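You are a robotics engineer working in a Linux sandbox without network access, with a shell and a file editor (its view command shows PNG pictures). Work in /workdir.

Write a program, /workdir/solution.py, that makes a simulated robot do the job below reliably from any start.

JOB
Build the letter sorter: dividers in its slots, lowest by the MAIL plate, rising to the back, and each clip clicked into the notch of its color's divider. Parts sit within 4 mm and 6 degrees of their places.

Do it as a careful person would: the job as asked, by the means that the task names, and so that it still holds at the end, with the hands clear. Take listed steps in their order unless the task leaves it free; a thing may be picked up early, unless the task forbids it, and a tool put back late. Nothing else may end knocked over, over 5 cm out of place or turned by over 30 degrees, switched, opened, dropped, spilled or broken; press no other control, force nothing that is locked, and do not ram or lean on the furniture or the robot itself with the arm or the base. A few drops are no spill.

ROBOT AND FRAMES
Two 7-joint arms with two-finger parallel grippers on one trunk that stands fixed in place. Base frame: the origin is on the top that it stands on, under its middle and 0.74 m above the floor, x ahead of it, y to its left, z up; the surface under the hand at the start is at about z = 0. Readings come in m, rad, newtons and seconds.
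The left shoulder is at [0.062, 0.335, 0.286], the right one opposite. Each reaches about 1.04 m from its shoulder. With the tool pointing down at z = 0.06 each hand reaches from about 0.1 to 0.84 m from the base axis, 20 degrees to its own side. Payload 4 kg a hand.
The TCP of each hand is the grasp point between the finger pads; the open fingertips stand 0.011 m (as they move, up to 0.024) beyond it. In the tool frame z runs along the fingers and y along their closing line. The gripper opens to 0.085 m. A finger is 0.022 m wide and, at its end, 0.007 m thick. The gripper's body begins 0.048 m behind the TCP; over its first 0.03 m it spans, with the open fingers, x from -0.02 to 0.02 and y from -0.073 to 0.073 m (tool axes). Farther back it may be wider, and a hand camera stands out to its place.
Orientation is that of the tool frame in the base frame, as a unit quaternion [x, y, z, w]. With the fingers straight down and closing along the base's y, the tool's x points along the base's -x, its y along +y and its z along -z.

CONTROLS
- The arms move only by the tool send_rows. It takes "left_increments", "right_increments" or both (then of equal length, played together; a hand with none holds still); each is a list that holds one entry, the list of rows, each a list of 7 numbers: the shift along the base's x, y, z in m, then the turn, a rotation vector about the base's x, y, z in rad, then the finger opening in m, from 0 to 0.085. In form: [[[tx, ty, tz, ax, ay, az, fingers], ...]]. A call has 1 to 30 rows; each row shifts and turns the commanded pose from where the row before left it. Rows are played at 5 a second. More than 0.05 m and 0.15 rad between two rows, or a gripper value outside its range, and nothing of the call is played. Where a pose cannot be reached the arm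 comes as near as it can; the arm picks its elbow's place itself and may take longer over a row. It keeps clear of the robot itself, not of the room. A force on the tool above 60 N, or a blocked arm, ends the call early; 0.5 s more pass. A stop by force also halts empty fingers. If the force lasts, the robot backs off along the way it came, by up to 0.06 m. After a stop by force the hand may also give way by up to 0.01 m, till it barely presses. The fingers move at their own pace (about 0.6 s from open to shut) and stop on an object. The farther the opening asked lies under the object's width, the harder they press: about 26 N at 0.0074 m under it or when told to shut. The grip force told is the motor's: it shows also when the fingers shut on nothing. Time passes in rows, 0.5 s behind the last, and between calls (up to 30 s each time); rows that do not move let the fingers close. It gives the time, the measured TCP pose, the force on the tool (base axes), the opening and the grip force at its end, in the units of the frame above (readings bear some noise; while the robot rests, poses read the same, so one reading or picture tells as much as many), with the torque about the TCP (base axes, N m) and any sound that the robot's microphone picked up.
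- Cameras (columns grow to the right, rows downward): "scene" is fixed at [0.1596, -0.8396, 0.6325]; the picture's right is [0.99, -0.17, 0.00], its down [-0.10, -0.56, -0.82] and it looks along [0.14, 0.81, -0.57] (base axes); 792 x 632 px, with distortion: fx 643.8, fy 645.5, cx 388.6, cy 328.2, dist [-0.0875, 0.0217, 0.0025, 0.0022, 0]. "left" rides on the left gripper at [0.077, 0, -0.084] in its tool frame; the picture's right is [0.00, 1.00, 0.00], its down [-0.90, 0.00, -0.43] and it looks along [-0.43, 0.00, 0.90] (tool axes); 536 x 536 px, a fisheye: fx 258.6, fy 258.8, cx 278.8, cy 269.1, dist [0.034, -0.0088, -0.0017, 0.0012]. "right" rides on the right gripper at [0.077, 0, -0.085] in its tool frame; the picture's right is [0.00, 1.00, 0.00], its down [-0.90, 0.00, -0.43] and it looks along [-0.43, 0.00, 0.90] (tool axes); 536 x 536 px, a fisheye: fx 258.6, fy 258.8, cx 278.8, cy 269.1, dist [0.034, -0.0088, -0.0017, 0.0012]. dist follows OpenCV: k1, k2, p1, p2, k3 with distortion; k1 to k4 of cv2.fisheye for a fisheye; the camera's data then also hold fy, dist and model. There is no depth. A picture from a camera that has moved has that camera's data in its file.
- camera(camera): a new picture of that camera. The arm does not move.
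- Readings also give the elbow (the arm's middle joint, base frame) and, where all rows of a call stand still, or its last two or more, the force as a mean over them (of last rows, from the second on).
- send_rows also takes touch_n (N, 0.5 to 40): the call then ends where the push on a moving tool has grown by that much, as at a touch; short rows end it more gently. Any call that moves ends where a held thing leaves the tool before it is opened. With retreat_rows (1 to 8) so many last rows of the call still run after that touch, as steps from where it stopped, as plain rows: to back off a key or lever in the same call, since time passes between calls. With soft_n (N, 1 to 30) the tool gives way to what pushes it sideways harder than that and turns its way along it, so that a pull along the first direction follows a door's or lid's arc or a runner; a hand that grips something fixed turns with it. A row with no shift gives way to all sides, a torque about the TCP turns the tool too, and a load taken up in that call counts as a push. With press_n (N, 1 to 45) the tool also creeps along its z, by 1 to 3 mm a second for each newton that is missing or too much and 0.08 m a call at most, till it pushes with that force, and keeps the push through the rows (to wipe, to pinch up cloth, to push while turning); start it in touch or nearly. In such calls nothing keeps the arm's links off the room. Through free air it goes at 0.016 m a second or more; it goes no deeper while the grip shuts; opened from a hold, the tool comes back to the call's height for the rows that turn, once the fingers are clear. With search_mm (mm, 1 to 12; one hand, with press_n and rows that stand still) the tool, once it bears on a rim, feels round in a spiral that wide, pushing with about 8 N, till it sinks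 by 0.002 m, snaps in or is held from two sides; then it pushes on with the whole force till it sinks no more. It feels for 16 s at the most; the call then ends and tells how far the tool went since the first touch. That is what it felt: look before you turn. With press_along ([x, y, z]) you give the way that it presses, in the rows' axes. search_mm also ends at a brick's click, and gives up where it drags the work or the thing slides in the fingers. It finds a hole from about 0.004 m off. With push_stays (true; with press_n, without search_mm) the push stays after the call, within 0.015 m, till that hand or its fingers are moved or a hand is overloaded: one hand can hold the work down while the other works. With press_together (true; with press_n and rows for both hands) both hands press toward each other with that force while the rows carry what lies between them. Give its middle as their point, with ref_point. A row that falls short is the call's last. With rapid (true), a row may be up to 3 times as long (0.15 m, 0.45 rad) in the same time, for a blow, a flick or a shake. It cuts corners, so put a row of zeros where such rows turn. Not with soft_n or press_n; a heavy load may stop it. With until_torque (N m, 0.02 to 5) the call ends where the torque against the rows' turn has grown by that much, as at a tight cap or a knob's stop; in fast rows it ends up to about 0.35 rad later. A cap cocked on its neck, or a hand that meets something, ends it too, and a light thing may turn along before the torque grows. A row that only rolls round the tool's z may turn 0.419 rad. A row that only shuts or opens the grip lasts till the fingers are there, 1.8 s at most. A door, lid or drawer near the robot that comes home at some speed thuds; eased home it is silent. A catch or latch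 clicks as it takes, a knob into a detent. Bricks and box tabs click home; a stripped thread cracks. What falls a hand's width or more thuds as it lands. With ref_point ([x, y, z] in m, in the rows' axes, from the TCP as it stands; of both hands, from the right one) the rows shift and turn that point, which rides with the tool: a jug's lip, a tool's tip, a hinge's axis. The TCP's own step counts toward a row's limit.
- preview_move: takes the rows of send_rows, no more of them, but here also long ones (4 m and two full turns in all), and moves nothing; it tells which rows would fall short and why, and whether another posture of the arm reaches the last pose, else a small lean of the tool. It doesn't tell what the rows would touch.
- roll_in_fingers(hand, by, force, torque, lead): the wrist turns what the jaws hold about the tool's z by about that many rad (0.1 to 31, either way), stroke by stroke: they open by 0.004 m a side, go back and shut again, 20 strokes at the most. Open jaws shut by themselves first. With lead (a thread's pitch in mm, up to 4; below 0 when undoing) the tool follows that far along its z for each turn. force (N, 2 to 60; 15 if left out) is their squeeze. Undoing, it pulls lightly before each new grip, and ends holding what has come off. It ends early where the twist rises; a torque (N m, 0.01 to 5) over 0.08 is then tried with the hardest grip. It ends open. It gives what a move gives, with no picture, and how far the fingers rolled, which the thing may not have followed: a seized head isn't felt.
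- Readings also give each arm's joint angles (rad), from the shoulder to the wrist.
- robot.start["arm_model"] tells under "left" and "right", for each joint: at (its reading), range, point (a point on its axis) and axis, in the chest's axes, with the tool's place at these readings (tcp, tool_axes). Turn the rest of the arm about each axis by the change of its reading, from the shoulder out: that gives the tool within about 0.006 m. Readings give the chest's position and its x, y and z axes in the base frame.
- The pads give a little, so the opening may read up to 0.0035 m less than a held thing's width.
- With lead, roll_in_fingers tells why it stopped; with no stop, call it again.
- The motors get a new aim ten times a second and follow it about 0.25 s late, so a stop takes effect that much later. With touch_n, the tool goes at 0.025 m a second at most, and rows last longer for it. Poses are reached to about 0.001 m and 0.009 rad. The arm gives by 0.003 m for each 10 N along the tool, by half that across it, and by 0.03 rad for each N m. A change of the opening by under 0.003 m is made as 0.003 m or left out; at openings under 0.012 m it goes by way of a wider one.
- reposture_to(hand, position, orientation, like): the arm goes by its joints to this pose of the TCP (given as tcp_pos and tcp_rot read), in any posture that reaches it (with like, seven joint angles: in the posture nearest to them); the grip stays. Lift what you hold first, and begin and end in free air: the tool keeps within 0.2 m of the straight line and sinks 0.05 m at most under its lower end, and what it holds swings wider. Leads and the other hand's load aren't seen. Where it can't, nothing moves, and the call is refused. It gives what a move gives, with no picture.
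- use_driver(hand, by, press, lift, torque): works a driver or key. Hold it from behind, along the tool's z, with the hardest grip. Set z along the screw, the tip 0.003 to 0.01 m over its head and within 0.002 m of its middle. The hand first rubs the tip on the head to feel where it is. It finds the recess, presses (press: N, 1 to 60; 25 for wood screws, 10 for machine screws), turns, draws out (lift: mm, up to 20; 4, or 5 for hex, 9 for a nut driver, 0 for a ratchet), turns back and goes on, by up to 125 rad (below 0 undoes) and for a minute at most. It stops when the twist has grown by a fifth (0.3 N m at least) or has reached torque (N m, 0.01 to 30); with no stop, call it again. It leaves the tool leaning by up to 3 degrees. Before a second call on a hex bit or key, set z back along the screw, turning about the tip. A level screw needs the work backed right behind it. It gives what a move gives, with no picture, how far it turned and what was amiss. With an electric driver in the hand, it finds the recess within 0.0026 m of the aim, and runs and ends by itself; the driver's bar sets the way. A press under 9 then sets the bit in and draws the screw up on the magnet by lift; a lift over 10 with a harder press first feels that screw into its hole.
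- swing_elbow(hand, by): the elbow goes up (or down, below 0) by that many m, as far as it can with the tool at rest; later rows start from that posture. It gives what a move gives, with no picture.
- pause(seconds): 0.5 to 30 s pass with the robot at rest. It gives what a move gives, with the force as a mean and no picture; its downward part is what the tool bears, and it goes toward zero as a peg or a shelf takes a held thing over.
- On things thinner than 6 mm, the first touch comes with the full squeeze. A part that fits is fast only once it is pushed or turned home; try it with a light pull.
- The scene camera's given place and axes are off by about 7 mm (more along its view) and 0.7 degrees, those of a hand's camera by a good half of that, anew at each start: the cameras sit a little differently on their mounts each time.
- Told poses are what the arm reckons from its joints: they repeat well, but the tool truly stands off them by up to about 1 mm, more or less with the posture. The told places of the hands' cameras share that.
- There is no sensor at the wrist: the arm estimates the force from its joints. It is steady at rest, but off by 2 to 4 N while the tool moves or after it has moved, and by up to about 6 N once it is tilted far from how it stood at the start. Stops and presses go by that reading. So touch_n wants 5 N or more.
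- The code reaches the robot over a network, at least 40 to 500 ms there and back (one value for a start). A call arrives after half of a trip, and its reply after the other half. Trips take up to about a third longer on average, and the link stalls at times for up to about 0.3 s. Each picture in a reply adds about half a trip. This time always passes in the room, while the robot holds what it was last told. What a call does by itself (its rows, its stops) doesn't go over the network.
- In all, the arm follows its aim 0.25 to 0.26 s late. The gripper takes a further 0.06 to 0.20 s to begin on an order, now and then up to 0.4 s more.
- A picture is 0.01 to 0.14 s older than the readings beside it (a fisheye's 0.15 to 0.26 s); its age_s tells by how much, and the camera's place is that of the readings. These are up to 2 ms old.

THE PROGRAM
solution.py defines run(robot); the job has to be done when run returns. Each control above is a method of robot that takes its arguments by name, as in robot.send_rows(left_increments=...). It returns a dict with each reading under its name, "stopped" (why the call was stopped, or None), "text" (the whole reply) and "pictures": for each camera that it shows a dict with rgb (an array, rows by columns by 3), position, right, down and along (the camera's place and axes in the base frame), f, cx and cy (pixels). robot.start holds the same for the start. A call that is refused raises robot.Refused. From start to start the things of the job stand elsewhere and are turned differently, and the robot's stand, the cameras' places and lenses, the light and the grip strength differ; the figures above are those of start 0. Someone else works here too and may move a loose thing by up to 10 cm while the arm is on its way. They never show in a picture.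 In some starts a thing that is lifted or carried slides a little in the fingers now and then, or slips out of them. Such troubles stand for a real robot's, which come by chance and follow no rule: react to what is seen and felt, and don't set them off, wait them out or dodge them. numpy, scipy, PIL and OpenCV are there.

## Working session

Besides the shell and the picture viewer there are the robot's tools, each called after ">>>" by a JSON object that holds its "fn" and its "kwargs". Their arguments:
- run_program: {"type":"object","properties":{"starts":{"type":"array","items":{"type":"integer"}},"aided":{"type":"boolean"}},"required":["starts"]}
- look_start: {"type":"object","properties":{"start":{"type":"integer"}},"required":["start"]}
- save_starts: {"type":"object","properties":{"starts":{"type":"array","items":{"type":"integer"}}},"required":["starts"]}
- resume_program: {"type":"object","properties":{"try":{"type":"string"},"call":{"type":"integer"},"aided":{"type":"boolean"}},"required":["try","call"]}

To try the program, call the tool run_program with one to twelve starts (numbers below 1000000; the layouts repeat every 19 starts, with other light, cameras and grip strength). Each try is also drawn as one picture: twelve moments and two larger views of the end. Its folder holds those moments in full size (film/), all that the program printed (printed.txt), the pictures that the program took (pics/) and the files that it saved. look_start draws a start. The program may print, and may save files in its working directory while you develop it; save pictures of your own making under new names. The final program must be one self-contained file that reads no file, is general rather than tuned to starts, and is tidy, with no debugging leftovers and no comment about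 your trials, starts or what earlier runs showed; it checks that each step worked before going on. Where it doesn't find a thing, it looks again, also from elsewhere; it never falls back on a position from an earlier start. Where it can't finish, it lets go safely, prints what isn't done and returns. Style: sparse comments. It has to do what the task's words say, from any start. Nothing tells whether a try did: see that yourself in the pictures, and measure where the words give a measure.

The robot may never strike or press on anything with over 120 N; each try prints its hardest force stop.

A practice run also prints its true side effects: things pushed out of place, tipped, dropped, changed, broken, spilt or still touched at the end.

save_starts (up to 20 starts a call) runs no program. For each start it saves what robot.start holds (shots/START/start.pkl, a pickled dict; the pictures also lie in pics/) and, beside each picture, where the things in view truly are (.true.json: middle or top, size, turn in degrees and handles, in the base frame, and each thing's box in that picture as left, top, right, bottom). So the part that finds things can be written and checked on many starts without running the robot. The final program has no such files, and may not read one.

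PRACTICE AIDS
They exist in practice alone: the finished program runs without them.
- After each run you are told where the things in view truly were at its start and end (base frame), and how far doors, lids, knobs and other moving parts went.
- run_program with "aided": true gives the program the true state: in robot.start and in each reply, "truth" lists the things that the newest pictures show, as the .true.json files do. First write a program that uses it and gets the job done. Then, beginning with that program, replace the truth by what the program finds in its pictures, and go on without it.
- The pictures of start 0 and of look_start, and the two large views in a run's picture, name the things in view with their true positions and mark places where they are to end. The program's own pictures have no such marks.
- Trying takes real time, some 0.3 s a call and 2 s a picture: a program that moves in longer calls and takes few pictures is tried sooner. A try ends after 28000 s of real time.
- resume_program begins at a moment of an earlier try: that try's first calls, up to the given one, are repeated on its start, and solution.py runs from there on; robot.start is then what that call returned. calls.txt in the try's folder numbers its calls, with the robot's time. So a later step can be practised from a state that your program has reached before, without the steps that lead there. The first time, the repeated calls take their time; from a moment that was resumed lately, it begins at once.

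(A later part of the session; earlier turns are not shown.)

```bash
cd /workdir && ls -la . src dev runs | head -100 && wc -l src/*.py && cat dev/build.sh
```

```text
.:
total 140
drwxr-xr-x 10 agent agent   4096 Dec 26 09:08 .
drwxr-xr-x 22 root  root    4096 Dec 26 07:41 ..
drwxr-xr-x  3 agent agent   4096 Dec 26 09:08 bak
drwxr-xr-x  2 agent agent   4096 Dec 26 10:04 dev
drwxr-xr-x  2 agent agent   4096 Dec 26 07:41 pics
drwxr-xr-x 27 agent agent   4096 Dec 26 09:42 runs
drwxr-xr-x 21 agent agent   4096 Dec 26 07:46 shots
-rw-r--r--  1 agent agent 100762 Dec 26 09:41 solution.py
drwxr-xr-x  2 agent agent   4096 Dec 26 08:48 src
drwxr-xr-x  3 agent agent   4096 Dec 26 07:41 start0
drwxr-xr-x  2 agent agent   4096 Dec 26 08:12 tmp

dev:
total 128
drwxr-xr-x  2 agent agent 4096 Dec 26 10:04 .
drwxr-xr-x 10 agent agent 4096 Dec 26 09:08 ..
-rwxr-xr-x  1 agent agent  120 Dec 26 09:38 brief.sh
-rwxr-xr-x  1 agent agent  243 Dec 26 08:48 build.sh
-rw-r--r--  1 agent agent 1643 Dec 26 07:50 cam.py
-rw-r--r--  1 agent agent 1908 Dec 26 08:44 clut.py
-rw-r--r--  1 agent agent 2067 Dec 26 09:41 e1.py
-rw-r--r--  1 agent agent 1707 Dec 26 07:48 head.py
-rw-r--r--  1 agent agent 1743 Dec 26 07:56 kin.py
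-rw-r--r--  1 agent agent 2158 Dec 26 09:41 mkres.py
-rw-r--r--  1 agent agent 2255 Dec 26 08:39 off.py
-rw-r--r--  1 agent agent 3645 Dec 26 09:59 rep.py
-rw-r--r--  1 agent agent 1563 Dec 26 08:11 t1.py
-rw-r--r--  1 agent agent 1467 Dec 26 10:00 t10.py
-rw-r--r--  1 agent agent 1052 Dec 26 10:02 t11.py
-rw-r--r--  1 agent agent 1134 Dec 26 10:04 t12.py
-rw-r--r--  1 agent agent  625 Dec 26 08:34 t2.py
-rw-r--r--  1 agent agent  431 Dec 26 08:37 t3.py
-rw-r--r--  1 agent agent  976 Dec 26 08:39 t4.py
-rw-r--r--  1 agent agent  771 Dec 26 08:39 t5.py
-rw-r--r--  1 agent agent  977 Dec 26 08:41 t6.py
-rw-r--r--  1 agent agent  296 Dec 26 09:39 t7.py
-rw-r--r--  1 agent agent  741 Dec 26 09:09 t8.py
-rw-r--r--  1 agent agent 1828 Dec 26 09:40 t9.py
-rw-r--r--  1 agent agent 1881 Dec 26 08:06 t_survey.py
-rw-r--r--  1 agent agent 6089 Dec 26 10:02 tail.py
-rw-r--r--  1 agent agent 1452 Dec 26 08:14 x1.py
-rw-r--r--  1 agent agent 2797 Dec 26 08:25 x2.py
-rw-r--r--  1 agent agent 1642 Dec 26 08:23 x3.py
-rw-r--r--  1 agent agent  632 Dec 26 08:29 x4.py
-rw-r--r--  1 agent agent 1798 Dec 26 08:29 x_common.py

runs:
total 108
drwxr-xr-x 27 agent agent 4096 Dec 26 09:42 .
drwxr-xr-x 10 agent agent 4096 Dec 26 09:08 ..
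drwxr-xr-x  3 agent agent 4096 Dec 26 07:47 002_start9
drwxr-xr-x  4 agent agent 4096 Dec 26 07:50 003_start9
drwxr-xr-x  4 agent agent 4096 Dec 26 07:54 004_start9
drwxr-xr-x  4 agent agent 4096 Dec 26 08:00 005_start9
drwxr-xr-x  4 agent agent 4096 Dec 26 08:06 006_start2
drwxr-xr-x  4 agent agent 4096 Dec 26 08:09 007_start0
drwxr-xr-x  4 agent agent 4096 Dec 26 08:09 007_start11
drwxr-xr-x  4 agent agent 4096 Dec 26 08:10 007_start17
drwxr-xr-x  4 agent agent 4096 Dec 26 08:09 007_start22
drwxr-xr-x  4 agent agent 4096 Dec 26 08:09 007_start4
drwxr-xr-x  4 agent agent 4096 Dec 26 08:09 007_start8
drwxr-xr-x  4 agent agent 4096 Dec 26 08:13 008_start0
drwxr-xr-x  4 agent agent 4096 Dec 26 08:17 009_start0
drwxr-xr-x  4 agent agent 4096 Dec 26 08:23 010_start0
drwxr-xr-x  4 agent agent 4096 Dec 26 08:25 011_start0
drwxr-xr-x  4 agent agent 4096 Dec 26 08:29 012_start0
drwxr-xr-x  4 agent agent 4096 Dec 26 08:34 013_start0
drwxr-xr-x  4 agent agent 4096 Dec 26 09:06 014_start0
drwxr-xr-x  4 agent agent 4096 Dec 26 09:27 015_start1
drwxr-xr-x  4 agent agent 4096 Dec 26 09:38 015_start2
drwxr-xr-x  4 agent agent 4096 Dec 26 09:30 015_start3
drwxr-xr-x  4 agent agent 4096 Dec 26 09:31 015_start4
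drwxr-xr-x  4 agent agent 4096 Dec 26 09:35 015_start5
drwxr-xr-x  4 agent agent 4096 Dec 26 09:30 015_start6
drwxr-xr-x  4 agent agent 4096 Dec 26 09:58 016_start4

src:
total 96
drwxr-xr-x  2 agent agent  4096 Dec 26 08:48 .
drwxr-xr-x 10 agent agent  4096 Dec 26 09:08 ..
-rw-r--r--  1 agent agent  8748 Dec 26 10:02 1_core.py
-rw-r--r--  1 agent agent  5328 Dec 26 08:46 2_view.py
-rw-r--r--  1 agent agent 11153 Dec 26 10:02 3_parts.py
-rw-r--r--  1 agent agent 12108 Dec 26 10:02 4_find.py
-rw-r--r--  1 agent agent 15129 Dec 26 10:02 5_hand.py
-rw-r--r--  1 agent agent  6302 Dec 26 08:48 6_grasps.py
-rw-r--r--  1 agent agent 16524 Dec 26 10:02 7_job.py
  207 src/1_core.py
  119 src/2_view.py
  222 src/3_parts.py
  214 src/4_find.py
  320 src/5_hand.py
  109 src/6_grasps.py
  337 src/7_job.py
 1528 total
#!/bin/bash
cd /workdir
if [ "$1" = final ]; then cat src/*.py > solution.py; else cat src/*.py dev/tail.py > solution.py; fi
[ -n "$2" ] && echo "$2" >> solution.py
python -c "import runpy; runpy.run_path('solution.py')" && wc -l solution.py
```

```bash
cd /workdir && cat src/1_core.py src/2_view.py src/3_parts.py
```

```text
"""Builds the letter sorter: dividers into the base by height, then each clip onto its divider."""
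import itertools
from collections import namedtuple

import cv2
import numpy as np
from scipy import ndimage
from scipy.spatial.transform import Rotation

X, Y, Z = np.eye(3)
DOWN = np.diag([-1.0, 1.0, -1.0, 1.0])
COLORS = ("red", "yellow", "green", "blue")
# Hue range in degrees, and the saturation from which a pixel counts fully.
PAINTS = {"red": (-36, 6, 0.7), "yellow": (-96, -75, 0.7), "green": (-165, -98, 0.4), "blue": (75, 150, 0.35),
          "wood": (-76, -58, 0.35), "brown": (-49, -12, 0.2), "brass": (-95, -62, 0.4)}

BASE_SIZE = np.array([0.190, 0.122, 0.024])
SLOT_PLACES = (-0.042, -0.014, 0.014, 0.042)
SLOT_SIZE = (0.1215, 0.0055)
DIVIDER_HEIGHTS = (0.065, 0.081, 0.097, 0.113)
DIVIDER_LENGTH, DIVIDER_THICKNESS = 0.170, 0.004
FOOT_HEIGHT = 0.007
TONGUE_LENGTH, TONGUE_HEIGHT = 0.120, 0.015
NOTCH_LENGTH, NOTCH_DEPTH = 0.041, 0.006
STRIPE_SIZE, STRIPE_PLACE, STRIPE_DROP = (0.047, 0.011), 0.0505, 0.0095
CLIP_SIZE = np.array([0.040, 0.014, 0.025])
CHANNEL_WIDTH, CHANNEL_DEPTH = 0.005, 0.012

OPEN = 0.085
FINGER_WIDTH = 0.022
SPARE = 0.014
SAFE_HEIGHT = 0.155
FOUND = 0.35
EDGE_NOISE = 1.5
FOCUS = 0.145


class Trouble(Exception):
    """A step did not work out; the caller may look again and retry."""


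class Lost(Trouble):
    """The sorter is not where it was."""


# ---------------------------------------------------------------- geometry

def frame(rotation=np.eye(3), position=(0, 0, 0)):
    pose = np.eye(4)
    pose[:3, :3], pose[:3, 3] = rotation, position
    return pose


def shift(*vector):
    return frame(position=np.ravel(vector))


def turn(axis, degrees):
    return frame(Rotation.from_rotvec(np.radians(degrees) * np.asarray(axis, float)).as_matrix())


def twist(six):
    return frame(Rotation.from_rotvec(six[3:]).as_matrix(), six[:3])


def carry(pose, points):
    return np.asarray(points) @ pose[:3, :3].T + pose[:3, 3]


def placed(pose, balls):
    return np.c_[carry(pose, balls[:, :3]), balls[:, 3]]


def squared(pose):
    return frame(Rotation.from_matrix(pose[:3, :3]).as_matrix(), pose[:3, 3])


def unit(vectors):
    return vectors / (np.linalg.norm(vectors, axis=-1, keepdims=True) + 1e-12)


def heading(pose):
    return np.degrees(np.arctan2(pose[1, 0], pose[0, 0]))


def level(pose, height):
    return shift(*pose[:2, 3], height) @ turn(Z, heading(pose))


def rotation_between(a, b):
    return Rotation.from_matrix(b[:3, :3] @ a[:3, :3].T).as_rotvec()


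def distance(a, b):
    return np.linalg.norm(a[:3, 3] - b[:3, 3])


inverse = np.linalg.inv


def box_gaps(boxes, points):
    """Signed distance from each point to the nearest box; a box is (pose, size)."""
    gaps = np.full(points.shape[:-1], np.inf)
    for pose, size in boxes:
        over = np.abs((points - pose[:3, 3]) @ pose[:3, :3]) - np.asarray(size) / 2
        gaps = np.minimum(gaps, np.linalg.norm(np.maximum(over, 0), axis=-1) + np.minimum(over.max(-1), 0))
    return gaps


def ball_gaps(centers, radii, others):
    """Smallest gap between each set of balls (sets x balls x 3) and fixed balls (rows of x, y, z, r)."""
    squares = (centers ** 2).sum(-1)[..., None] - 2 * centers @ others[:, :3].T + (others[:, :3] ** 2).sum(-1)
    return (np.sqrt(np.maximum(squares, 0)) - others[:, 3] - radii[:, None]).min((-1, -2))


# ---------------------------------------------------------------- the robot's shape

def fingertip(opening):
    """How far the fingertips stand beyond the TCP."""
    return np.sqrt(0.0575 ** 2 - (opening / 2 - 0.0055) ** 2) - 0.033


def gripper_balls(opening):
    """Balls (x, y, z, r in the tool frame) that cover the gripper."""
    tip, half = fingertip(opening), opening / 2
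    swing = 0.68 - 0.8 * opening / OPEN
    inner, outer = np.array([half + 0.0077, tip - 0.0445]), np.array([half + 0.0257, tip - 0.051])
    crank = np.array([0.0306 + 0.0317 * np.cos(swing), 0.0317 * np.sin(swing) - 0.0835])
    finger = [(x, half + 0.0035, tip - 0.0035 - 0.0065 * k, 0.0036) for x in (-0.008, 0, 0.008) for k in range(6)]
    finger += [(0, half + 0.007, tip - back, 0.007) for back in (0.014, 0.024, 0.034)]
    for a, b, width, count in ((inner, outer, 0.008, 3), (outer, crank, 0.007, 5), (inner, (0.013, -0.078), 0.012, 5)):
        finger += [(x, *point, 0.0075) for point in np.linspace(a, b, count) for x in (-width, width)]
    finger += [(0, 0.018, -0.078, 0.021), (-0.044, 0.009, -0.106, 0.021), (-0.044, 0.009, -0.124, 0.021),
               (0.057, 0.03, -0.152, 0.02)]
    middle = [(0, 0, -0.108, 0.04), (0.057, 0, -0.152, 0.02), (0.084, 0, -0.098, 0.02)]
    middle += [(0, 0, -back, 0.043) for back in (0.14, 0.18, 0.22)]
    return np.vstack([finger, np.array(finger) * (1, -1, 1, 1), middle])


HULL = np.array([(0, side * y, z, radius) for side in (-1, 1)
                 for y, z, radius in ((0.02, 0.005, 0.022), (0.04, -0.035, 0.03), (0.04, -0.07, 0.032))]
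                + [(0, 0, -0.108, 0.045), (0, 0, -0.14, 0.045), (-0.044, 0, -0.115, 0.035), (0.084, 0, -0.098, 0.022),
                   (0.057, 0.02, -0.152, 0.03), (0.057, -0.02, -0.152, 0.03)])
TRUNK = np.array([(0, 0, z, 0.035) for z in np.arange(0.1, 1.2, 0.04)]
                 + [(x, 0, 0.05, 0.055) for x in (-0.04, 0, 0.03)])
SIDE_ROOM = 0.62


class Arm:
    """Kinematics of one arm."""

    LINKS = ((0, 1, 4, 0.052), (1, 3, 10, 0.058), (3, 5, 8, 0.05), (5, 6, 5, 0.044))

    def __init__(self, model, chest):
        self.at = np.array(model["at"])
        self.low, self.high = np.array(model["range"]).T
        self.points = np.array(model["point"]) + chest
        self.axes = unit(np.array(model["axis"]))
        self.tool = frame(Rotation.from_matrix(np.array(model["tool_axes"]).T).as_matrix(),
                          np.array(model["tcp"]) + chest)
        self.pedestal = np.array([(*self.points[0, :2], z, 0.05) for z in np.arange(0.02, 0.3, 0.03)])
        self.radii = np.concatenate([[radius] * count for _, _, count, radius in self.LINKS])

    def forward(self, q):
        """Joint points, joint axes and tool poses for rows of joint angles."""
        q = np.atleast_2d(q)
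        moved = np.tile(np.eye(4), (len(q), 1, 1))
        points, axes = [], []
        for point, axis, angle in zip(self.points, self.axes, (q - self.at).T):
            points.append(moved[:, :3, :3] @ point + moved[:, :3, 3])
            axes.append(moved[:, :3, :3] @ axis)
            moved[:, :3, :3] = moved[:, :3, :3] @ Rotation.from_rotvec(angle[:, None] * axis).as_matrix()
            moved[:, :3, 3] = points[-1] - moved[:, :3, :3] @ point
        return np.stack(points, 1), np.stack(axes, 1), moved @ self.tool

    def solve(self, poses, q, steps=22):
        """Joint angles near q that reach the poses, and which of them do."""
        q = np.array(q, float)
        for _ in range(steps):
            points, axes, tools = self.forward(q)
            turns = Rotation.from_matrix(poses[:, :3, :3] @ tools[:, :3, :3].transpose(0, 2, 1)).as_rotvec()
            error = np.hstack([poses[:, :3, 3] - tools[:, :3, 3], 0.3 * turns])
            jacobian = np.concatenate([np.cross(axes, tools[:, None, :3, 3] - points), 0.3 * axes], 2)
            normal = jacobian.transpose(0, 2, 1) @ jacobian + 1e-4 * np.eye(6)
            step = (jacobian @ np.linalg.solve(normal, error[..., None]))[..., 0]
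            q += step / np.maximum(1, 2 * np.abs(step).max(1, keepdims=True))
            q[:, ::2] = (q[:, ::2] + np.pi) % (2 * np.pi) - np.pi
            q[:, 1::2] = np.clip(q[:, 1::2], self.low[1::2], self.high[1::2])
        return q, np.linalg.norm(error, axis=1) < 5e-4

    def seeds(self, poses):
        """Elbow-up guesses with the elbow swung by several amounts: poses x swings x 7."""
        wrist = poses[:, :3, 3] - 0.31 * poses[:, :3, 2] - self.points[1]
        bearing = np.arctan2(wrist[:, 1], wrist[:, 0]) * np.sign(self.axes[0, 2])
        return np.array([[(angle + 0.6 * swing, 0.5, swing, 1.6, -0.5 * swing, 1.1, 0)
                          for swing in (-1.2, -0.6, 0, 0.6, 1.2)] for angle in bearing])

    def link_centers(self, points):
        return np.concatenate([np.linspace(points[:, a], points[:, b], count, axis=1)
                               for a, b, count, _ in self.LINKS], 1)

    def strain(self, q):
        """A cost for postures near a joint's end, near a singularity or with the elbow far out."""
        slack = np.minimum(q - self.low, self.high - q)
        cost = (np.clip(1 - slack / 0.3, 0, None) ** 2).sum(1) + 0.15 * np.abs(q[:, 2])
        cost += np.clip(1 - np.abs(q[:, 5]) / 0.4, 0, None) + np.clip(1 - q[:, 3] / 0.6, 0, None)
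        return np.where((slack.min(1) > 0.05) & (q[:, 3] > 0.25), cost, np.inf)


# ---------------------------------------------------------------- pictures

def camera_pose(picture):
    axes = np.column_stack([picture["right"], picture["down"], picture["along"]])
    return frame(Rotation.from_matrix(axes).as_matrix(), picture["position"])


def behind_balls(eye, points, balls):
    rays = points - eye
    centers = balls[:, :3] - eye
    along = unit(rays) @ centers.T
    aside = (centers ** 2).sum(1) - along ** 2
    nearer = along < np.linalg.norm(rays, axis=1, keepdims=True)
    return ((aside < (balls[:, 3] + 0.001) ** 2) & (along > 0.02) & nearer).any(1)


def first_hits(eye, points, boxes):
    """The box that each ray from the eye through a point meets first, or -1."""
    poses, halves = np.array([pose for pose, _ in boxes]), np.array([size for _, size in boxes])[:, None] / 2
    start = (eye - poses[:, None, :3, 3]) @ poses[:, :3, :3]
    rays = (points - eye) @ poses[:, :3, :3] + 1e-12
    near, far = (-halves - start) / rays, (halves - start) / rays
    enter, leave = np.minimum(near, far).max(2), np.maximum(near, far).min(2)
    enter[(enter > leave) | (enter < 0)] = np.inf
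    return np.where(np.isfinite(enter.min(0)), enter.argmin(0), -1)


def likeness(rgb, paint):
    """How much each pixel looks like the paint; for a slot, how dark it is."""
    if paint == "slot":
        return -np.log(rgb.mean(-1) + 0.03)
    lowest, highest, saturation = PAINTS[paint]
    red, green, blue = np.moveaxis(np.log(rgb + 0.03), -1, 0)
    hue = np.degrees(np.arctan2(blue - green, red - green))
    within = np.clip(np.minimum(hue - lowest, highest - hue) / 4 + 0.5, 0, 1)
    return within * np.clip(2 * np.hypot(red - green, blue - green) / saturation - 1, 0, 1)


class View:
    """A picture of a hand's fisheye camera, balanced so that the desk is white."""

    def __init__(self, picture, hand):
        self.hand = hand
        self.told = camera_pose(picture)
        self.offset = np.eye(4)
        self.focal = np.array([picture["f"], picture["fy"]])
        self.center = np.array([picture["cx"], picture["cy"]])
        self.distortion = np.r_[picture["dist"][::-1], 1.0]
        self.rgb = picture["rgb"].astype(np.float32)
        self.rgb /= self.white()
        self.opening = hand.width
        self.robot = np.vstack([TRUNK, hand.arm_balls()[:-9], hand.other.arm_balls(),
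                                placed(hand.other.pose, gripper_balls(hand.other.width))])
        self.cover, self.maps = None, {}

    def white(self):
        pixels = self.rgb[::4, ::4].reshape(-1, 3)
        pale = pixels[pixels.min(1) > 0.72 * pixels.max(1)]
        bright = pale[pale.sum(1) > 0.7 * np.percentile(pale.sum(1), 90)]
        return np.median(bright, 0)

    @property
    def pose(self):
        return self.told @ self.offset @ self.hand.correction

    @property
    def tool(self):
        return self.told @ self.offset @ inverse(self.hand.mount)

    @property
    def eye(self):
        return self.pose[:3, 3]

    def nudge(self, motion):
        self.offset = self.offset @ motion

    def project(self, points):
        pose = self.pose
        local = (points - pose[:3, 3]) @ pose[:3, :3]
        radius = np.hypot(local[..., 0], local[..., 1]) + 1e-12
        angle = np.arctan2(radius, local[..., 2])
        scale = angle * np.polyval(self.distortion, angle ** 2) / radius
        return local[..., :2] * scale[..., None] * self.focal + self.center

    def sample(self, pixels, image=None):
        pixels = pixels.astype(np.float32)
        return cv2.remap(self.rgb if image is None else image, pixels[..., 0], pixels[..., 1], cv2.INTER_LINEAR)

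    def likeness(self, paint):
        if paint not in self.maps:
            self.maps[paint] = likeness(self.rgb, paint).astype(np.float32)
        return self.maps[paint]

    def in_picture(self, pixels):
        inside = (pixels > 4).all(-1) & (pixels < np.array(self.rgb.shape[1::-1]) - 5).all(-1)
        return inside & (np.linalg.norm((pixels - self.center) / self.focal, axis=-1) < 1.08)

    def sees(self, points):
        own = carry(inverse(self.tool), np.vstack([self.eye, points]))
        hidden = behind_balls(own[0], own[1:], gripper_balls(self.opening)) | behind_balls(self.eye, points, self.robot)
        return self.in_picture(self.project(points)) & ~hidden

    def open_pixels(self):
        """1 where the picture shows the room rather than the robot."""
        if self.cover is None:
            rows, columns = np.indices(self.rgb.shape[:2])
            self.cover = self.in_picture(np.dstack([columns, rows])).astype(np.float32)
            balls = np.vstack([placed(self.tool, gripper_balls(self.opening)), self.robot])
            ranges = np.linalg.norm(balls[:, :3] - self.eye, axis=1)
            ahead = (balls[:, :3] - self.eye) @ self.pose[:3, 2] > 0.25 * ranges
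            circle = np.exp(1j * np.linspace(0, 2 * np.pi, 12, endpoint=False))
            for ball in balls[ahead & (ranges > 1.8 * balls[:, 3])]:
                a = unit(np.cross(ball[:3] - self.eye, self.pose[:3, 0]))
                b = unit(np.cross(ball[:3] - self.eye, a))
                rim = ball[:3] + (ball[3] + 0.003) * (np.outer(circle.real, a) + np.outer(circle.imag, b))
                cv2.fillConvexPoly(self.cover, self.project(rim).astype(np.int32), 0)
        return self.cover


# ---------------------------------------------------------------- the parts

class Part:
    """A rigid thing made of painted blocks (center, size, paint)."""

    def __init__(self, name, pose, blocks, spacing):
        self.name, self.pose, self.blocks = name, pose, blocks
        self.carried = []
        rows = []
        for index, (center, size, _) in enumerate(blocks):
            for axis, a, b in itertools.product(range(3), (-0.5, 0.5), (-0.5, 0.5)):
                count = int(size[axis] / spacing)
                for share in (np.arange(count) + 0.5) / max(count, 1) - 0.5:
                    rows.append((*(center + np.roll((share, a, b), axis) * size), axis, index))
        rows = np.array(rows)
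        self.edges = rows[self.is_sharp(rows[:, :3])]
        corners = np.array([center + sign * np.array(size) / 2 for center, size, _ in blocks for sign in (-1, 1)])
        self.middle, self.size = (corners.max(0) + corners.min(0)) / 2, np.ptp(corners, axis=0)

    def is_sharp(self, points):
        return np.ones(len(points), bool)

    def shown_edges(self):
        return self.edges

    def family(self):
        return [self] + [member for part in self.carried for member in part.family()]

    def put(self, pose):
        """Move to a pose, along with all that it carries."""
        moved = pose @ inverse(self.pose)
        for member in self.family():
            member.pose = squared(moved @ member.pose)

    def nudge(self, motion):
        self.put(self.pose @ motion)

    def seats(self, carrier):
        """The two poses, half a turn apart, in which it sits on its carrier."""
        return np.array([carrier.pose @ self.place() @ turn(Z, spin) for spin in (0, 180)])

    def seat(self, carrier):
        return max(self.seats(carrier), key=lambda pose: pose[:3, 0] @ self.pose[:3, 0])

    def is_home(self, carrier):
        seat = self.seat(carrier)
        return distance(self.pose, seat) < 0.003 and np.linalg.norm(rotation_between(self.pose, seat)) < 0.07

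    def box(self):
        return self.pose @ shift(self.middle), self.size

    def corners(self):
        return carry(self.pose, self.middle + self.size * list(itertools.product((-0.5, 0.5), repeat=3)))

    def balls(self, hold):
        """Balls in the tool frame that stand for the part while it is held."""
        radius = self.size.min() / 2
        spans = [np.linspace(radius - side / 2, side / 2 - radius, int(side / 0.02) + 2) for side in self.size]
        centers = np.unique(list(itertools.product(*spans)), axis=0) + self.middle
        return np.c_[carry(hold, centers), np.full(len(centers), radius)]


class Base(Part):
    """The origin is under its middle, x runs along the slots, and the MAIL plate faces -y."""

    def __init__(self, pose):
        top = BASE_SIZE[2]
        slots = [((0, y, top), (*SLOT_SIZE, 2e-5), "slot") for y in SLOT_PLACES]
        super().__init__("base", pose, [((0, 0, top / 2), BASE_SIZE, "brown"), *slots], 0.0027)

    def shown_edges(self):
        return self.edges[~np.isin(self.edges[:, 4], [1 + DIVIDER_HEIGHTS.index(d.height) for d in self.carried])]


class Divider(Part):
    """The origin is in the middle of its top line, x runs along it and z points up."""

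    def __init__(self, color, height, pose):
        self.color, self.height = color, height
        ear, board = (DIVIDER_LENGTH - NOTCH_LENGTH) / 2, height - TONGUE_HEIGHT - NOTCH_DEPTH
        blocks = [((0, 0, -NOTCH_DEPTH - board / 2), (DIVIDER_LENGTH, DIVIDER_THICKNESS, board), "wood"),
                  ((0, 0, TONGUE_HEIGHT / 2 - height), (TONGUE_LENGTH, DIVIDER_THICKNESS, TONGUE_HEIGHT), "wood")]
        for side in (-1, 1):
            blocks.append(((side * (NOTCH_LENGTH + ear) / 2, 0, -NOTCH_DEPTH / 2),
                           (ear, DIVIDER_THICKNESS, NOTCH_DEPTH), "wood"))
            blocks.append(((side * STRIPE_PLACE, 0, -STRIPE_DROP),
                           (STRIPE_SIZE[0], DIVIDER_THICKNESS + 2e-5, STRIPE_SIZE[1]), color))
        super().__init__(f"{color} divider", pose, blocks, 0.003)

    def is_sharp(self, points):
        return (DIVIDER_LENGTH / 2 - np.abs(points[:, 0]) > 0.008) | (points[:, 2] < -0.008)

    def place(self):
        """Where it belongs, in the base's frame."""
        return shift(0, SLOT_PLACES[DIVIDER_HEIGHTS.index(self.height)], BASE_SIZE[2] - TONGUE_HEIGHT + self.height)


class Clip(Part):
    """The origin is in its middle, x runs along the channel and z points to the closed side."""

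    def __init__(self, color, pose):
        self.color = color
        length, width, height = CLIP_SIZE
        wall = (width - CHANNEL_WIDTH) / 2
        blocks = [((0, 0, CHANNEL_DEPTH / 2), (length, width, height - CHANNEL_DEPTH), color)]
        blocks += [((0, side * (width - wall) / 2, (CHANNEL_DEPTH - height) / 2), (length, wall, CHANNEL_DEPTH), color)
                   for side in (-1, 1)]
        super().__init__(f"{color} clip", pose, blocks, 0.0015)

    def place(self):
        """Where it belongs, in its divider's frame."""
        return shift(0, 0, CLIP_SIZE[2] / 2 - NOTCH_DEPTH - CHANNEL_DEPTH)

    @property
    def stands(self):
        return self.pose[2, 2] > 0.7


# ---------------------------------------------------------------- fitting parts to pictures

class Outline:
    """The points of a part's painted edges that a view should show."""

    def __init__(self, view, part, scene, paints):
        self.view, self.part = view, part
        scene = [part] + [other for other in scene if other is not part]
        boxes = [(item.pose @ shift(center), size) for item in scene for center, size, _ in item.blocks]
        painted = np.array([paint for item in scene for *_, paint in item.blocks] + ["room"])
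        edges = part.shown_edges()
        edges = edges[np.isin(painted[edges[:, 4].astype(int)], paints or painted)]
        self.local, self.axis, self.block = edges[:, :3], edges[:, 3].astype(int), edges[:, 4].astype(int)
        points, _, normals = self.geometry()
        normals *= np.linalg.norm(points - view.eye, axis=1, keepdims=True) / view.focal.mean()
        within, inner, outer, beyond = (first_hits(view.eye, points + pixels * normals, boxes)
                                        for pixels in (-1.5, -0.1, 0.1, 2.5))
        keep = (inner == self.block) & (painted[outer] != painted[self.block])
        keep &= (painted[within] == painted[inner]) & (painted[beyond] == painted[outer])
        keep &= (painted[self.block] != "wood") | ~np.isin(outer, np.flatnonzero(painted[:len(part.blocks)] != "wood"))
        keep[keep] = view.sees(points[keep])
        self.local, self.axis, self.block = self.local[keep], self.axis[keep], self.block[keep]
        self.paints = painted[self.block]

    def geometry(self):
        """The points, their edges' directions, and the outward directions across the line of sight."""
        pose = self.part.pose
        points, along = carry(pose, self.local), pose[:3, :3].T[self.axis]
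        centers = carry(pose, [center for center, *_ in self.part.blocks])[self.block]
        normals = unit(np.cross(points - self.view.eye, along))
        return points, along, normals * np.sign((normals * (points - centers)).sum(1, keepdims=True))

    def measure(self, reach):
        """Search across each edge for the paint's border, up to `reach` pixels away."""
        self.points, along, self.normals = self.geometry()
        rays = self.points - self.view.eye
        self.pixel = np.linalg.norm(rays, axis=1) / self.view.focal.mean()
        steps = np.arange(-reach - 2, reach + 2.1, 0.5)
        line = self.points[:, None] + (self.pixel[:, None] * steps)[..., None] * self.normals[:, None]
        beside = (self.pixel[:, None] * np.cross(self.normals, unit(rays)))[:, None]
        rgb = np.mean([self.view.sample(self.view.project(line + k * beside)) for k in (-0.8, 0, 0.8)], 0)
        like = np.zeros(rgb.shape[:2])
        for paint in set(self.paints):
            like[self.paints == paint] = likeness(rgb[self.paints == paint], paint)
        border = np.clip(like[:, :-8] - like[:, 8:], 0, 1)
        slope = np.linalg.norm(rgb[:, 2:] - rgb[:, :-2], axis=2)
        best = (border * slope[:, 3:-3] * np.exp(-0.5 * (steps[4:-4] / reach) ** 2)).argmax(1)
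        rows = np.arange(len(best))
        before, peak, after = (slope[rows, best + k] for k in (2, 3, 4))
        self.miss = steps[best + 4] + np.clip(0.25 * (after - before) / np.maximum(2 * peak - before - after, 1e-6),
                                              -0.5, 0.5)
        self.strength = border[rows, best] * np.where(self.paints == "brown", 0.3, 1)
        self.found = border[rows, best] > 0.25

    def jacobian(self, owner):
        if isinstance(owner, Part) and self.part in owner.family():
            pose, sign = owner.pose, 1
        elif owner is self.view:
            pose, sign = self.view.pose, -1
        elif owner is self.view.hand:
            pose, sign = self.view.tool @ shift(0, 0, FOCUS), -1
        else:
            return np.zeros((len(self.points), 6))
        normals = self.normals @ pose[:3, :3]
        return sign * np.hstack([normals, np.cross(carry(inverse(pose), self.points), normals)]) / self.pixel[:, None]


def leeway(millimeters, degrees):
    return np.r_[np.ones(3) * millimeters / 1000, np.ones(3) * np.radians(degrees)] + 1e-6


def fit(views, parts, scene, free, reach=10, paints=None):
    """Move the owners in `free` (parts, views or hands, each within its leeway) till the parts match the views.

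    Returns for each part the share of its outline that was found in place."""
    weights = 1 / np.concatenate(list(free.values())) ** 2
    moved = np.zeros(len(weights))
    for stage, reach in enumerate((reach, reach, reach / 2, reach / 2, 3, 2, 2)):
        if stage in (0, 2, 5):
            outlines = [Outline(view, part, scene, paints) for view in views for part in parts
                        if view.in_picture(view.project(part.corners())).any()]
            outlines = [outline for outline in outlines if len(outline.local)]
        if not outlines:
            break
        for outline in outlines:
            outline.measure(np.ceil(reach))
        miss = np.concatenate([outline.miss for outline in outlines])
        strength = np.concatenate([outline.strength * outline.found for outline in outlines])
        jacobian = np.block([[outline.jacobian(owner) for owner in free] for outline in outlines])
        step = np.zeros(len(weights))
        for scale in (reach, reach / 2, reach / 4, reach / 4):
            weighted = jacobian.T * strength / (1 + ((miss - jacobian @ step) / scale) ** 2) ** 2 / EDGE_NOISE ** 2
            step = np.linalg.solve(weighted @ jacobian + np.diag(weights), weighted @ miss - weights * moved)
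        moved += step
        for owner, six in zip(free, step.reshape(-1, 6)):
            owner.nudge(twist(six))
    shares = []
    for part in parts:
        hits = [hit for outline in outlines if outline.part is part
                for hit in outline.found & (np.abs(outline.miss) < 1.5)]
        shares.append(sum(hits) / (len(hits) + 10))
    return shares
```

```bash
cd /workdir && cat src/4_find.py
```

```text
# ---------------------------------------------------------------- finding things on the desk

class Grid:
    """Cells over the part of the desk that the hands reach."""

    LOW, HIGH = np.array([-0.04, -0.68]), np.array([0.64, 0.62])

    def __init__(self, step):
        self.step = step
        self.xy = np.dstack(np.meshgrid(*(np.arange(a, b, step) for a, b in zip(self.LOW, self.HIGH)), indexing="ij"))

    def layers(self, views, images, height):
        """What each view's image holds for the cells at that height, and whether the view shows them."""
        points = np.dstack([self.xy, np.full(self.xy.shape[:2], height)])
        pixels = [view.project(points) for view in views]
        values = [view.sample(at, image) for view, at, image in zip(views, pixels, images)]
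        return np.array(values), np.array([view.sample(at, view.open_pixels()) > 0.99 for view, at in zip(views, pixels)])

    def index(self, xy):
        index = np.rint((xy - self.LOW) / self.step).astype(int).clip(0, np.array(self.xy.shape[:2]) - 1)
        return index[..., 0], index[..., 1]


def matches(views, paints, height, marks, count):
    """Level poses at which rectangles (x of the middle, length, width) best match the paints, best first."""
    grid = Grid(0.002)
    values, shown = grid.layers(views, [sum(map(view.likeness, paints)) for view in views], height)
    evidence = ((values * shown).sum(0) / (shown.sum(0) + 0.5)).astype(np.float32)
    radius = max(abs(x) + np.hypot(length, width) / 2 for x, length, width in marks) + 0.01
    span = np.arange(-int(radius / grid.step), int(radius / grid.step) + 1) * grid.step
    offsets = np.dstack(np.meshgrid(span, span, indexing="ij"))
    yaws, scores = np.arange(0, 180, np.degrees(0.005 / radius)), []
    for yaw in yaws:
        local = offsets @ turn(Z, yaw)[:2, :2]
        outside = np.min([(np.abs(local - (x, 0)) - (length / 2, width / 2)).max(2) for x, length, width in marks], 0)
        inside, around = np.clip(0.5 - outside / grid.step, 0, 1), np.abs(outside - 0.006) < 0.003
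        scores.append(cv2.filter2D(evidence, -1, (inside / inside.sum() - around / around.sum()).astype(np.float32)))
    best, angles = np.max(scores, 0), yaws[np.argmax(scores, 0)]
    peaks = map(tuple, np.argwhere((best == ndimage.maximum_filter(best, 21)) & (best > 0.08)))
    return [shift(*grid.xy[cell], height) @ turn(Z, angles[cell])
            for cell in sorted(peaks, key=lambda cell: -best[cell])[:count]]


def best_fitting(views, guesses, scene, room, reach=6):
    """The guess that fits the views best, and the share of its outline that was found."""
    shares = [fit(views, [part], scene, {part: room(part)}, reach)[0] for part in guesses]
    return (guesses[np.argmax(shares)], max(shares)) if shares else (None, 0)


def on_desk(part):
    """The leeway of a part that rests on a level surface."""
    up = np.abs(part.pose[2, :3]).round()
    return leeway(10 - 9 * up, 0.3 + 10 * up)


def find_sorter(views, base, front, least=0.42):
    """Move the base, with all that it carries, to where it fits best; `front` is the way its plate roughly faces."""
    paints = ["brown", "wood"] if base.carried else ["brown"]
    peaks = matches(views, paints, BASE_SIZE[2], [(0, *BASE_SIZE[:2])], 3)
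    members, results = [base, *base.carried], []
    for divider in base.carried:
        divider.put(divider.seat(base))
    for pose in [base.pose] + [peak @ shift(0, aside, 0) for peak in peaks for aside in (0, -0.014, 0.014)]:
        base.put(level(pose, 0) @ turn(Z, 180 * (pose[:3, 1] @ front > 0)))
        results.append((np.mean(fit(views, members, base.family(), {base: on_desk(base)}, 8)), base.pose))
        if results[-1][0] > 0.58:
            break
    share, pose = max(results, key=lambda result: result[0])
    base.put(pose)
    if share < least:
        raise Trouble("the base is not to be seen")


def find_dividers(views, base):
    """The dividers that stand upright outside the base; each height is given to one color only."""
    colors = [color for color in COLORS if color not in [divider.color for divider in base.carried]]
    heights = [height for height in DIVIDER_HEIGHTS if height not in [divider.height for divider in base.carried]]
    stripes = [(side * STRIPE_PLACE, STRIPE_SIZE[0], 0.005) for side in (-1, 1)]
    room = leeway((10, 10, 1), (0.3, 0.5, 5))
    options = {}
    for color, height in itertools.product(colors, heights):
        guesses = [Divider(color, height, pose @ shift(0, 0, STRIPE_DROP))
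                   for pose in matches(views, [color], FOOT_HEIGHT + height - STRIPE_DROP, stripes, 1)]
        options[color, height] = best_fitting(views, guesses, base.family(), lambda _: room)
    order = max(itertools.permutations(colors), key=lambda row: sum(options[key][1] ** 2 for key in zip(row, heights)))
    found = [options[key][0] for key in zip(order, heights) if options[key][0]]
    return [divider for divider in found if fit(views, [divider], base.family() + found, {divider: room}, 4)[0] > FOUND]


def find_clip(views, color, scene):
    """A clip that lies or stands on the desk or on a low thing."""
    length, width, height = CLIP_SIZE
    for floor in (0, 0.021):
        poses = [pose @ shift(0, 0, -width / 2) @ turn(X, 90)
                 for pose in matches(views, [color], floor + width, [(0, length, height)], 2)]
        poses += [pose @ shift(0, 0, -height / 2)
                  for pose in matches(views, [color], floor + height, [(0, length, width)], 2)]
        clip, share = best_fitting(views, [Clip(color, pose) for pose in poses], scene, on_desk)
        if share > 0.6:
            if not clip.stands and sum(label_side(view, clip, scene) for view in views) < 0:
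                clip.nudge(turn(Y, 180))
            return clip
    return None


def face_colors(view, face, xs, zs, scene=()):
    """The colors on a grid of points in a pose's xz plane; None unless the view shows them."""
    points = carry(face, [[(x, 0, z) for x in xs] for z in zs])
    flat = points.reshape(-1, 3)
    hidden = ~view.sees(flat) | np.array([first_hits(view.eye, flat, [part.box()]) >= 0 for part in scene]).any(0)
    return view.sample(view.project(points)) if hidden.mean() < 0.1 else None


def label_side(view, clip, scene=()):
    """Positive where a lying clip's print is nearer to its +z side, as it is when that side is the closed one."""
    face = clip.pose @ shift(0, np.sign(clip.pose[2, 1]) * CLIP_SIZE[1] / 2, 0)
    rgb = face_colors(view, face, np.linspace(-0.014, 0.014, 29), np.linspace(-0.008, 0.008, 16), scene)
    if rgb is None:
        return 0.0
    busy = np.abs(np.diff(rgb.mean(2), axis=1)).mean(1)
    return (busy[8:].sum() - busy[:8].sum()) / busy.sum() * unit(view.eye - face[:3, 3])[2] ** 4


def plate_vote(view, pose):
    """Above 0 where the view shows brass on the -y side of a base at that pose, below 0 where it shows none."""
    face = pose @ shift(0, -BASE_SIZE[1] / 2, BASE_SIZE[2] / 2)
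    rgb = face_colors(view, face, np.linspace(-0.022, 0.022, 23), np.linspace(-0.005, 0.005, 5))
    facing = unit(view.eye - face[:3, 3]) @ -face[:3, 1] > 0.15
    return likeness(rgb, "brass").mean() - 0.25 if facing and rgb is not None else 0.0


class Clutter:
    """Everything on the desk that is not a part: how high it stands, and where the desk is bare."""

    def __init__(self, views, parts):
        self.grid = grid = Grid(0.005)
        images = [self.marked(view, parts) for view in views]
        values, shown = grid.layers(views, images, 0.01)
        shown &= values[..., 3] < 1.01
        seen, plain = shown.sum(0), ((values[..., 3] > 0.5) & shown).sum(0)
        flat = self.agreeing(values, shown) >= np.clip(seen // 2, 1, 2)
        tall = np.zeros(seen.shape)
        for height in np.arange(0.04, SAFE_HEIGHT, 0.0075):
            tall[self.solid(views, images, flat, height)] = height + 0.005
        for part in parts:
            tall[box_gaps([part.box()], np.dstack([grid.xy, np.full(seen.shape, part.box()[0][2, 3])])) < 0.02] = 0
        labels, _ = ndimage.label(tall, np.ones((3, 3)))
        tall[np.bincount(labels.ravel())[labels] < 10] = 0
        low = ndimage.binary_opening(plain < 0.25 * seen, np.ones((2, 2)))
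        self.heights = np.maximum(0.025 * low, ndimage.grey_dilation(ndimage.grey_closing(tall, 5), 3))
        levels = np.arange(0, 0.3, grid.step)
        empty = levels >= self.heights[..., None]
        self.field = grid.step * (ndimage.distance_transform_edt(empty) - ndimage.distance_transform_edt(~empty))
        gray = (values[..., :3].mean(-1) / [[[np.median(value[mask][:, :3])]] for value, mask in zip(values, shown)])
        edges = np.array([ndimage.gaussian_gradient_magnitude(layer, 0.7) > 0.02 for layer in gray])
        bare = (seen >= 2) & (plain > 0.5 * seen) & ((edges & shown).sum(0) < 0.6 * seen) & (self.heights == 0)
        self.bare = grid.step * ndimage.distance_transform_edt(bare)

    @staticmethod
    def marked(view, parts):
        """The picture with a fourth layer: 1 where it is as plain as the desk, 2 where it shows a part."""
        rgb = cv2.GaussianBlur(view.rgb, (0, 0), 1.2)
        plain = (rgb.min(2) > 0.4) & (rgb.min(2) > 0.68 * rgb.max(2))
        known = np.zeros(plain.shape, np.float32)
        for part in parts:
            if (unit(part.corners() - view.eye) @ view.pose[:3, 2]).min() > 0.1:
                cv2.fillConvexPoly(known, cv2.convexHull(view.project(part.corners()).astype(np.int32)), 2)
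        plain = cv2.erode(plain.astype(np.float32), np.ones((5, 5)))
        return np.dstack([rgb, np.maximum(plain, cv2.dilate(known, np.ones((9, 9))))])

    @staticmethod
    def agreeing(values, shown):
        """For each view and cell, how many other views show nearly the same color there."""
        logs = np.log(values[..., :3] + 0.05)
        count = np.zeros(shown.shape, int)
        for a, b in itertools.combinations(range(len(logs)), 2):
            both = np.nonzero(shown[a] & shown[b])
            apart = logs[a][both] - logs[b][both]
            brighter = apart.mean(1)
            same = (np.abs(brighter) < 0.4) & (np.abs(apart - brighter[:, None]).max(1) < 0.12)
            count[a][both] += same
            count[b][both] += same
        return count

    def solid(self, views, images, flat, height):
        """The cells at that height where the views agree on a color that nothing flat accounts for."""
        grid = self.grid
        values, shown = grid.layers(views, images, height)
        shown &= ~((values[..., 3] > 0.5) & shown).any(0)
        votes = 0
        for view, explained, agreed in zip(views, flat, self.agreeing(values, shown)):
            ground = view.eye[:2] + (grid.xy - view.eye[:2]) * (view.eye[2] - 0.01) / (view.eye[2] - height)
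            inside = ((ground > grid.LOW) & (ground < grid.HIGH)).all(2)
            votes += inside & ~explained[grid.index(ground)] & (agreed > 0)
        return (votes >= 2) & (votes > 0.5 * shown.sum(0))

    def gaps(self, points):
        index = np.moveaxis((points - (*self.grid.LOW, 0)) / self.grid.step, -1, 0)
        return ndimage.map_coordinates(self.field, index, order=1, mode="nearest") - self.grid.step / 2

    def spots(self, near, parts, count):
        """Bare places on the desk with room around them, the handiest first."""
        points = np.dstack([self.grid.xy, np.full(self.bare.shape, 0.01)])
        room = np.minimum(self.bare, box_gaps([part.box() for part in parts], points))
        above = np.minimum(self.gaps(points + 0.08 * Z), box_gaps([part.box() for part in parts], points + 0.08 * Z))
        score = 3 * np.minimum(room, 0.06) + np.minimum(above, 0.12) - 0.4 * np.linalg.norm(points - near, axis=2)
        score[(room < 0.033) | (points[..., 0] < 0.16) | (np.abs(points[..., 1]) > 0.5)] = -np.inf
        spots = []
        while len(spots) < count and np.isfinite(score.max()):
            spots.append(self.grid.xy[np.unravel_index(score.argmax(), score.shape)])
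            score[np.linalg.norm(self.grid.xy - spots[-1], axis=2) < 0.04] = -np.inf
        return spots
```

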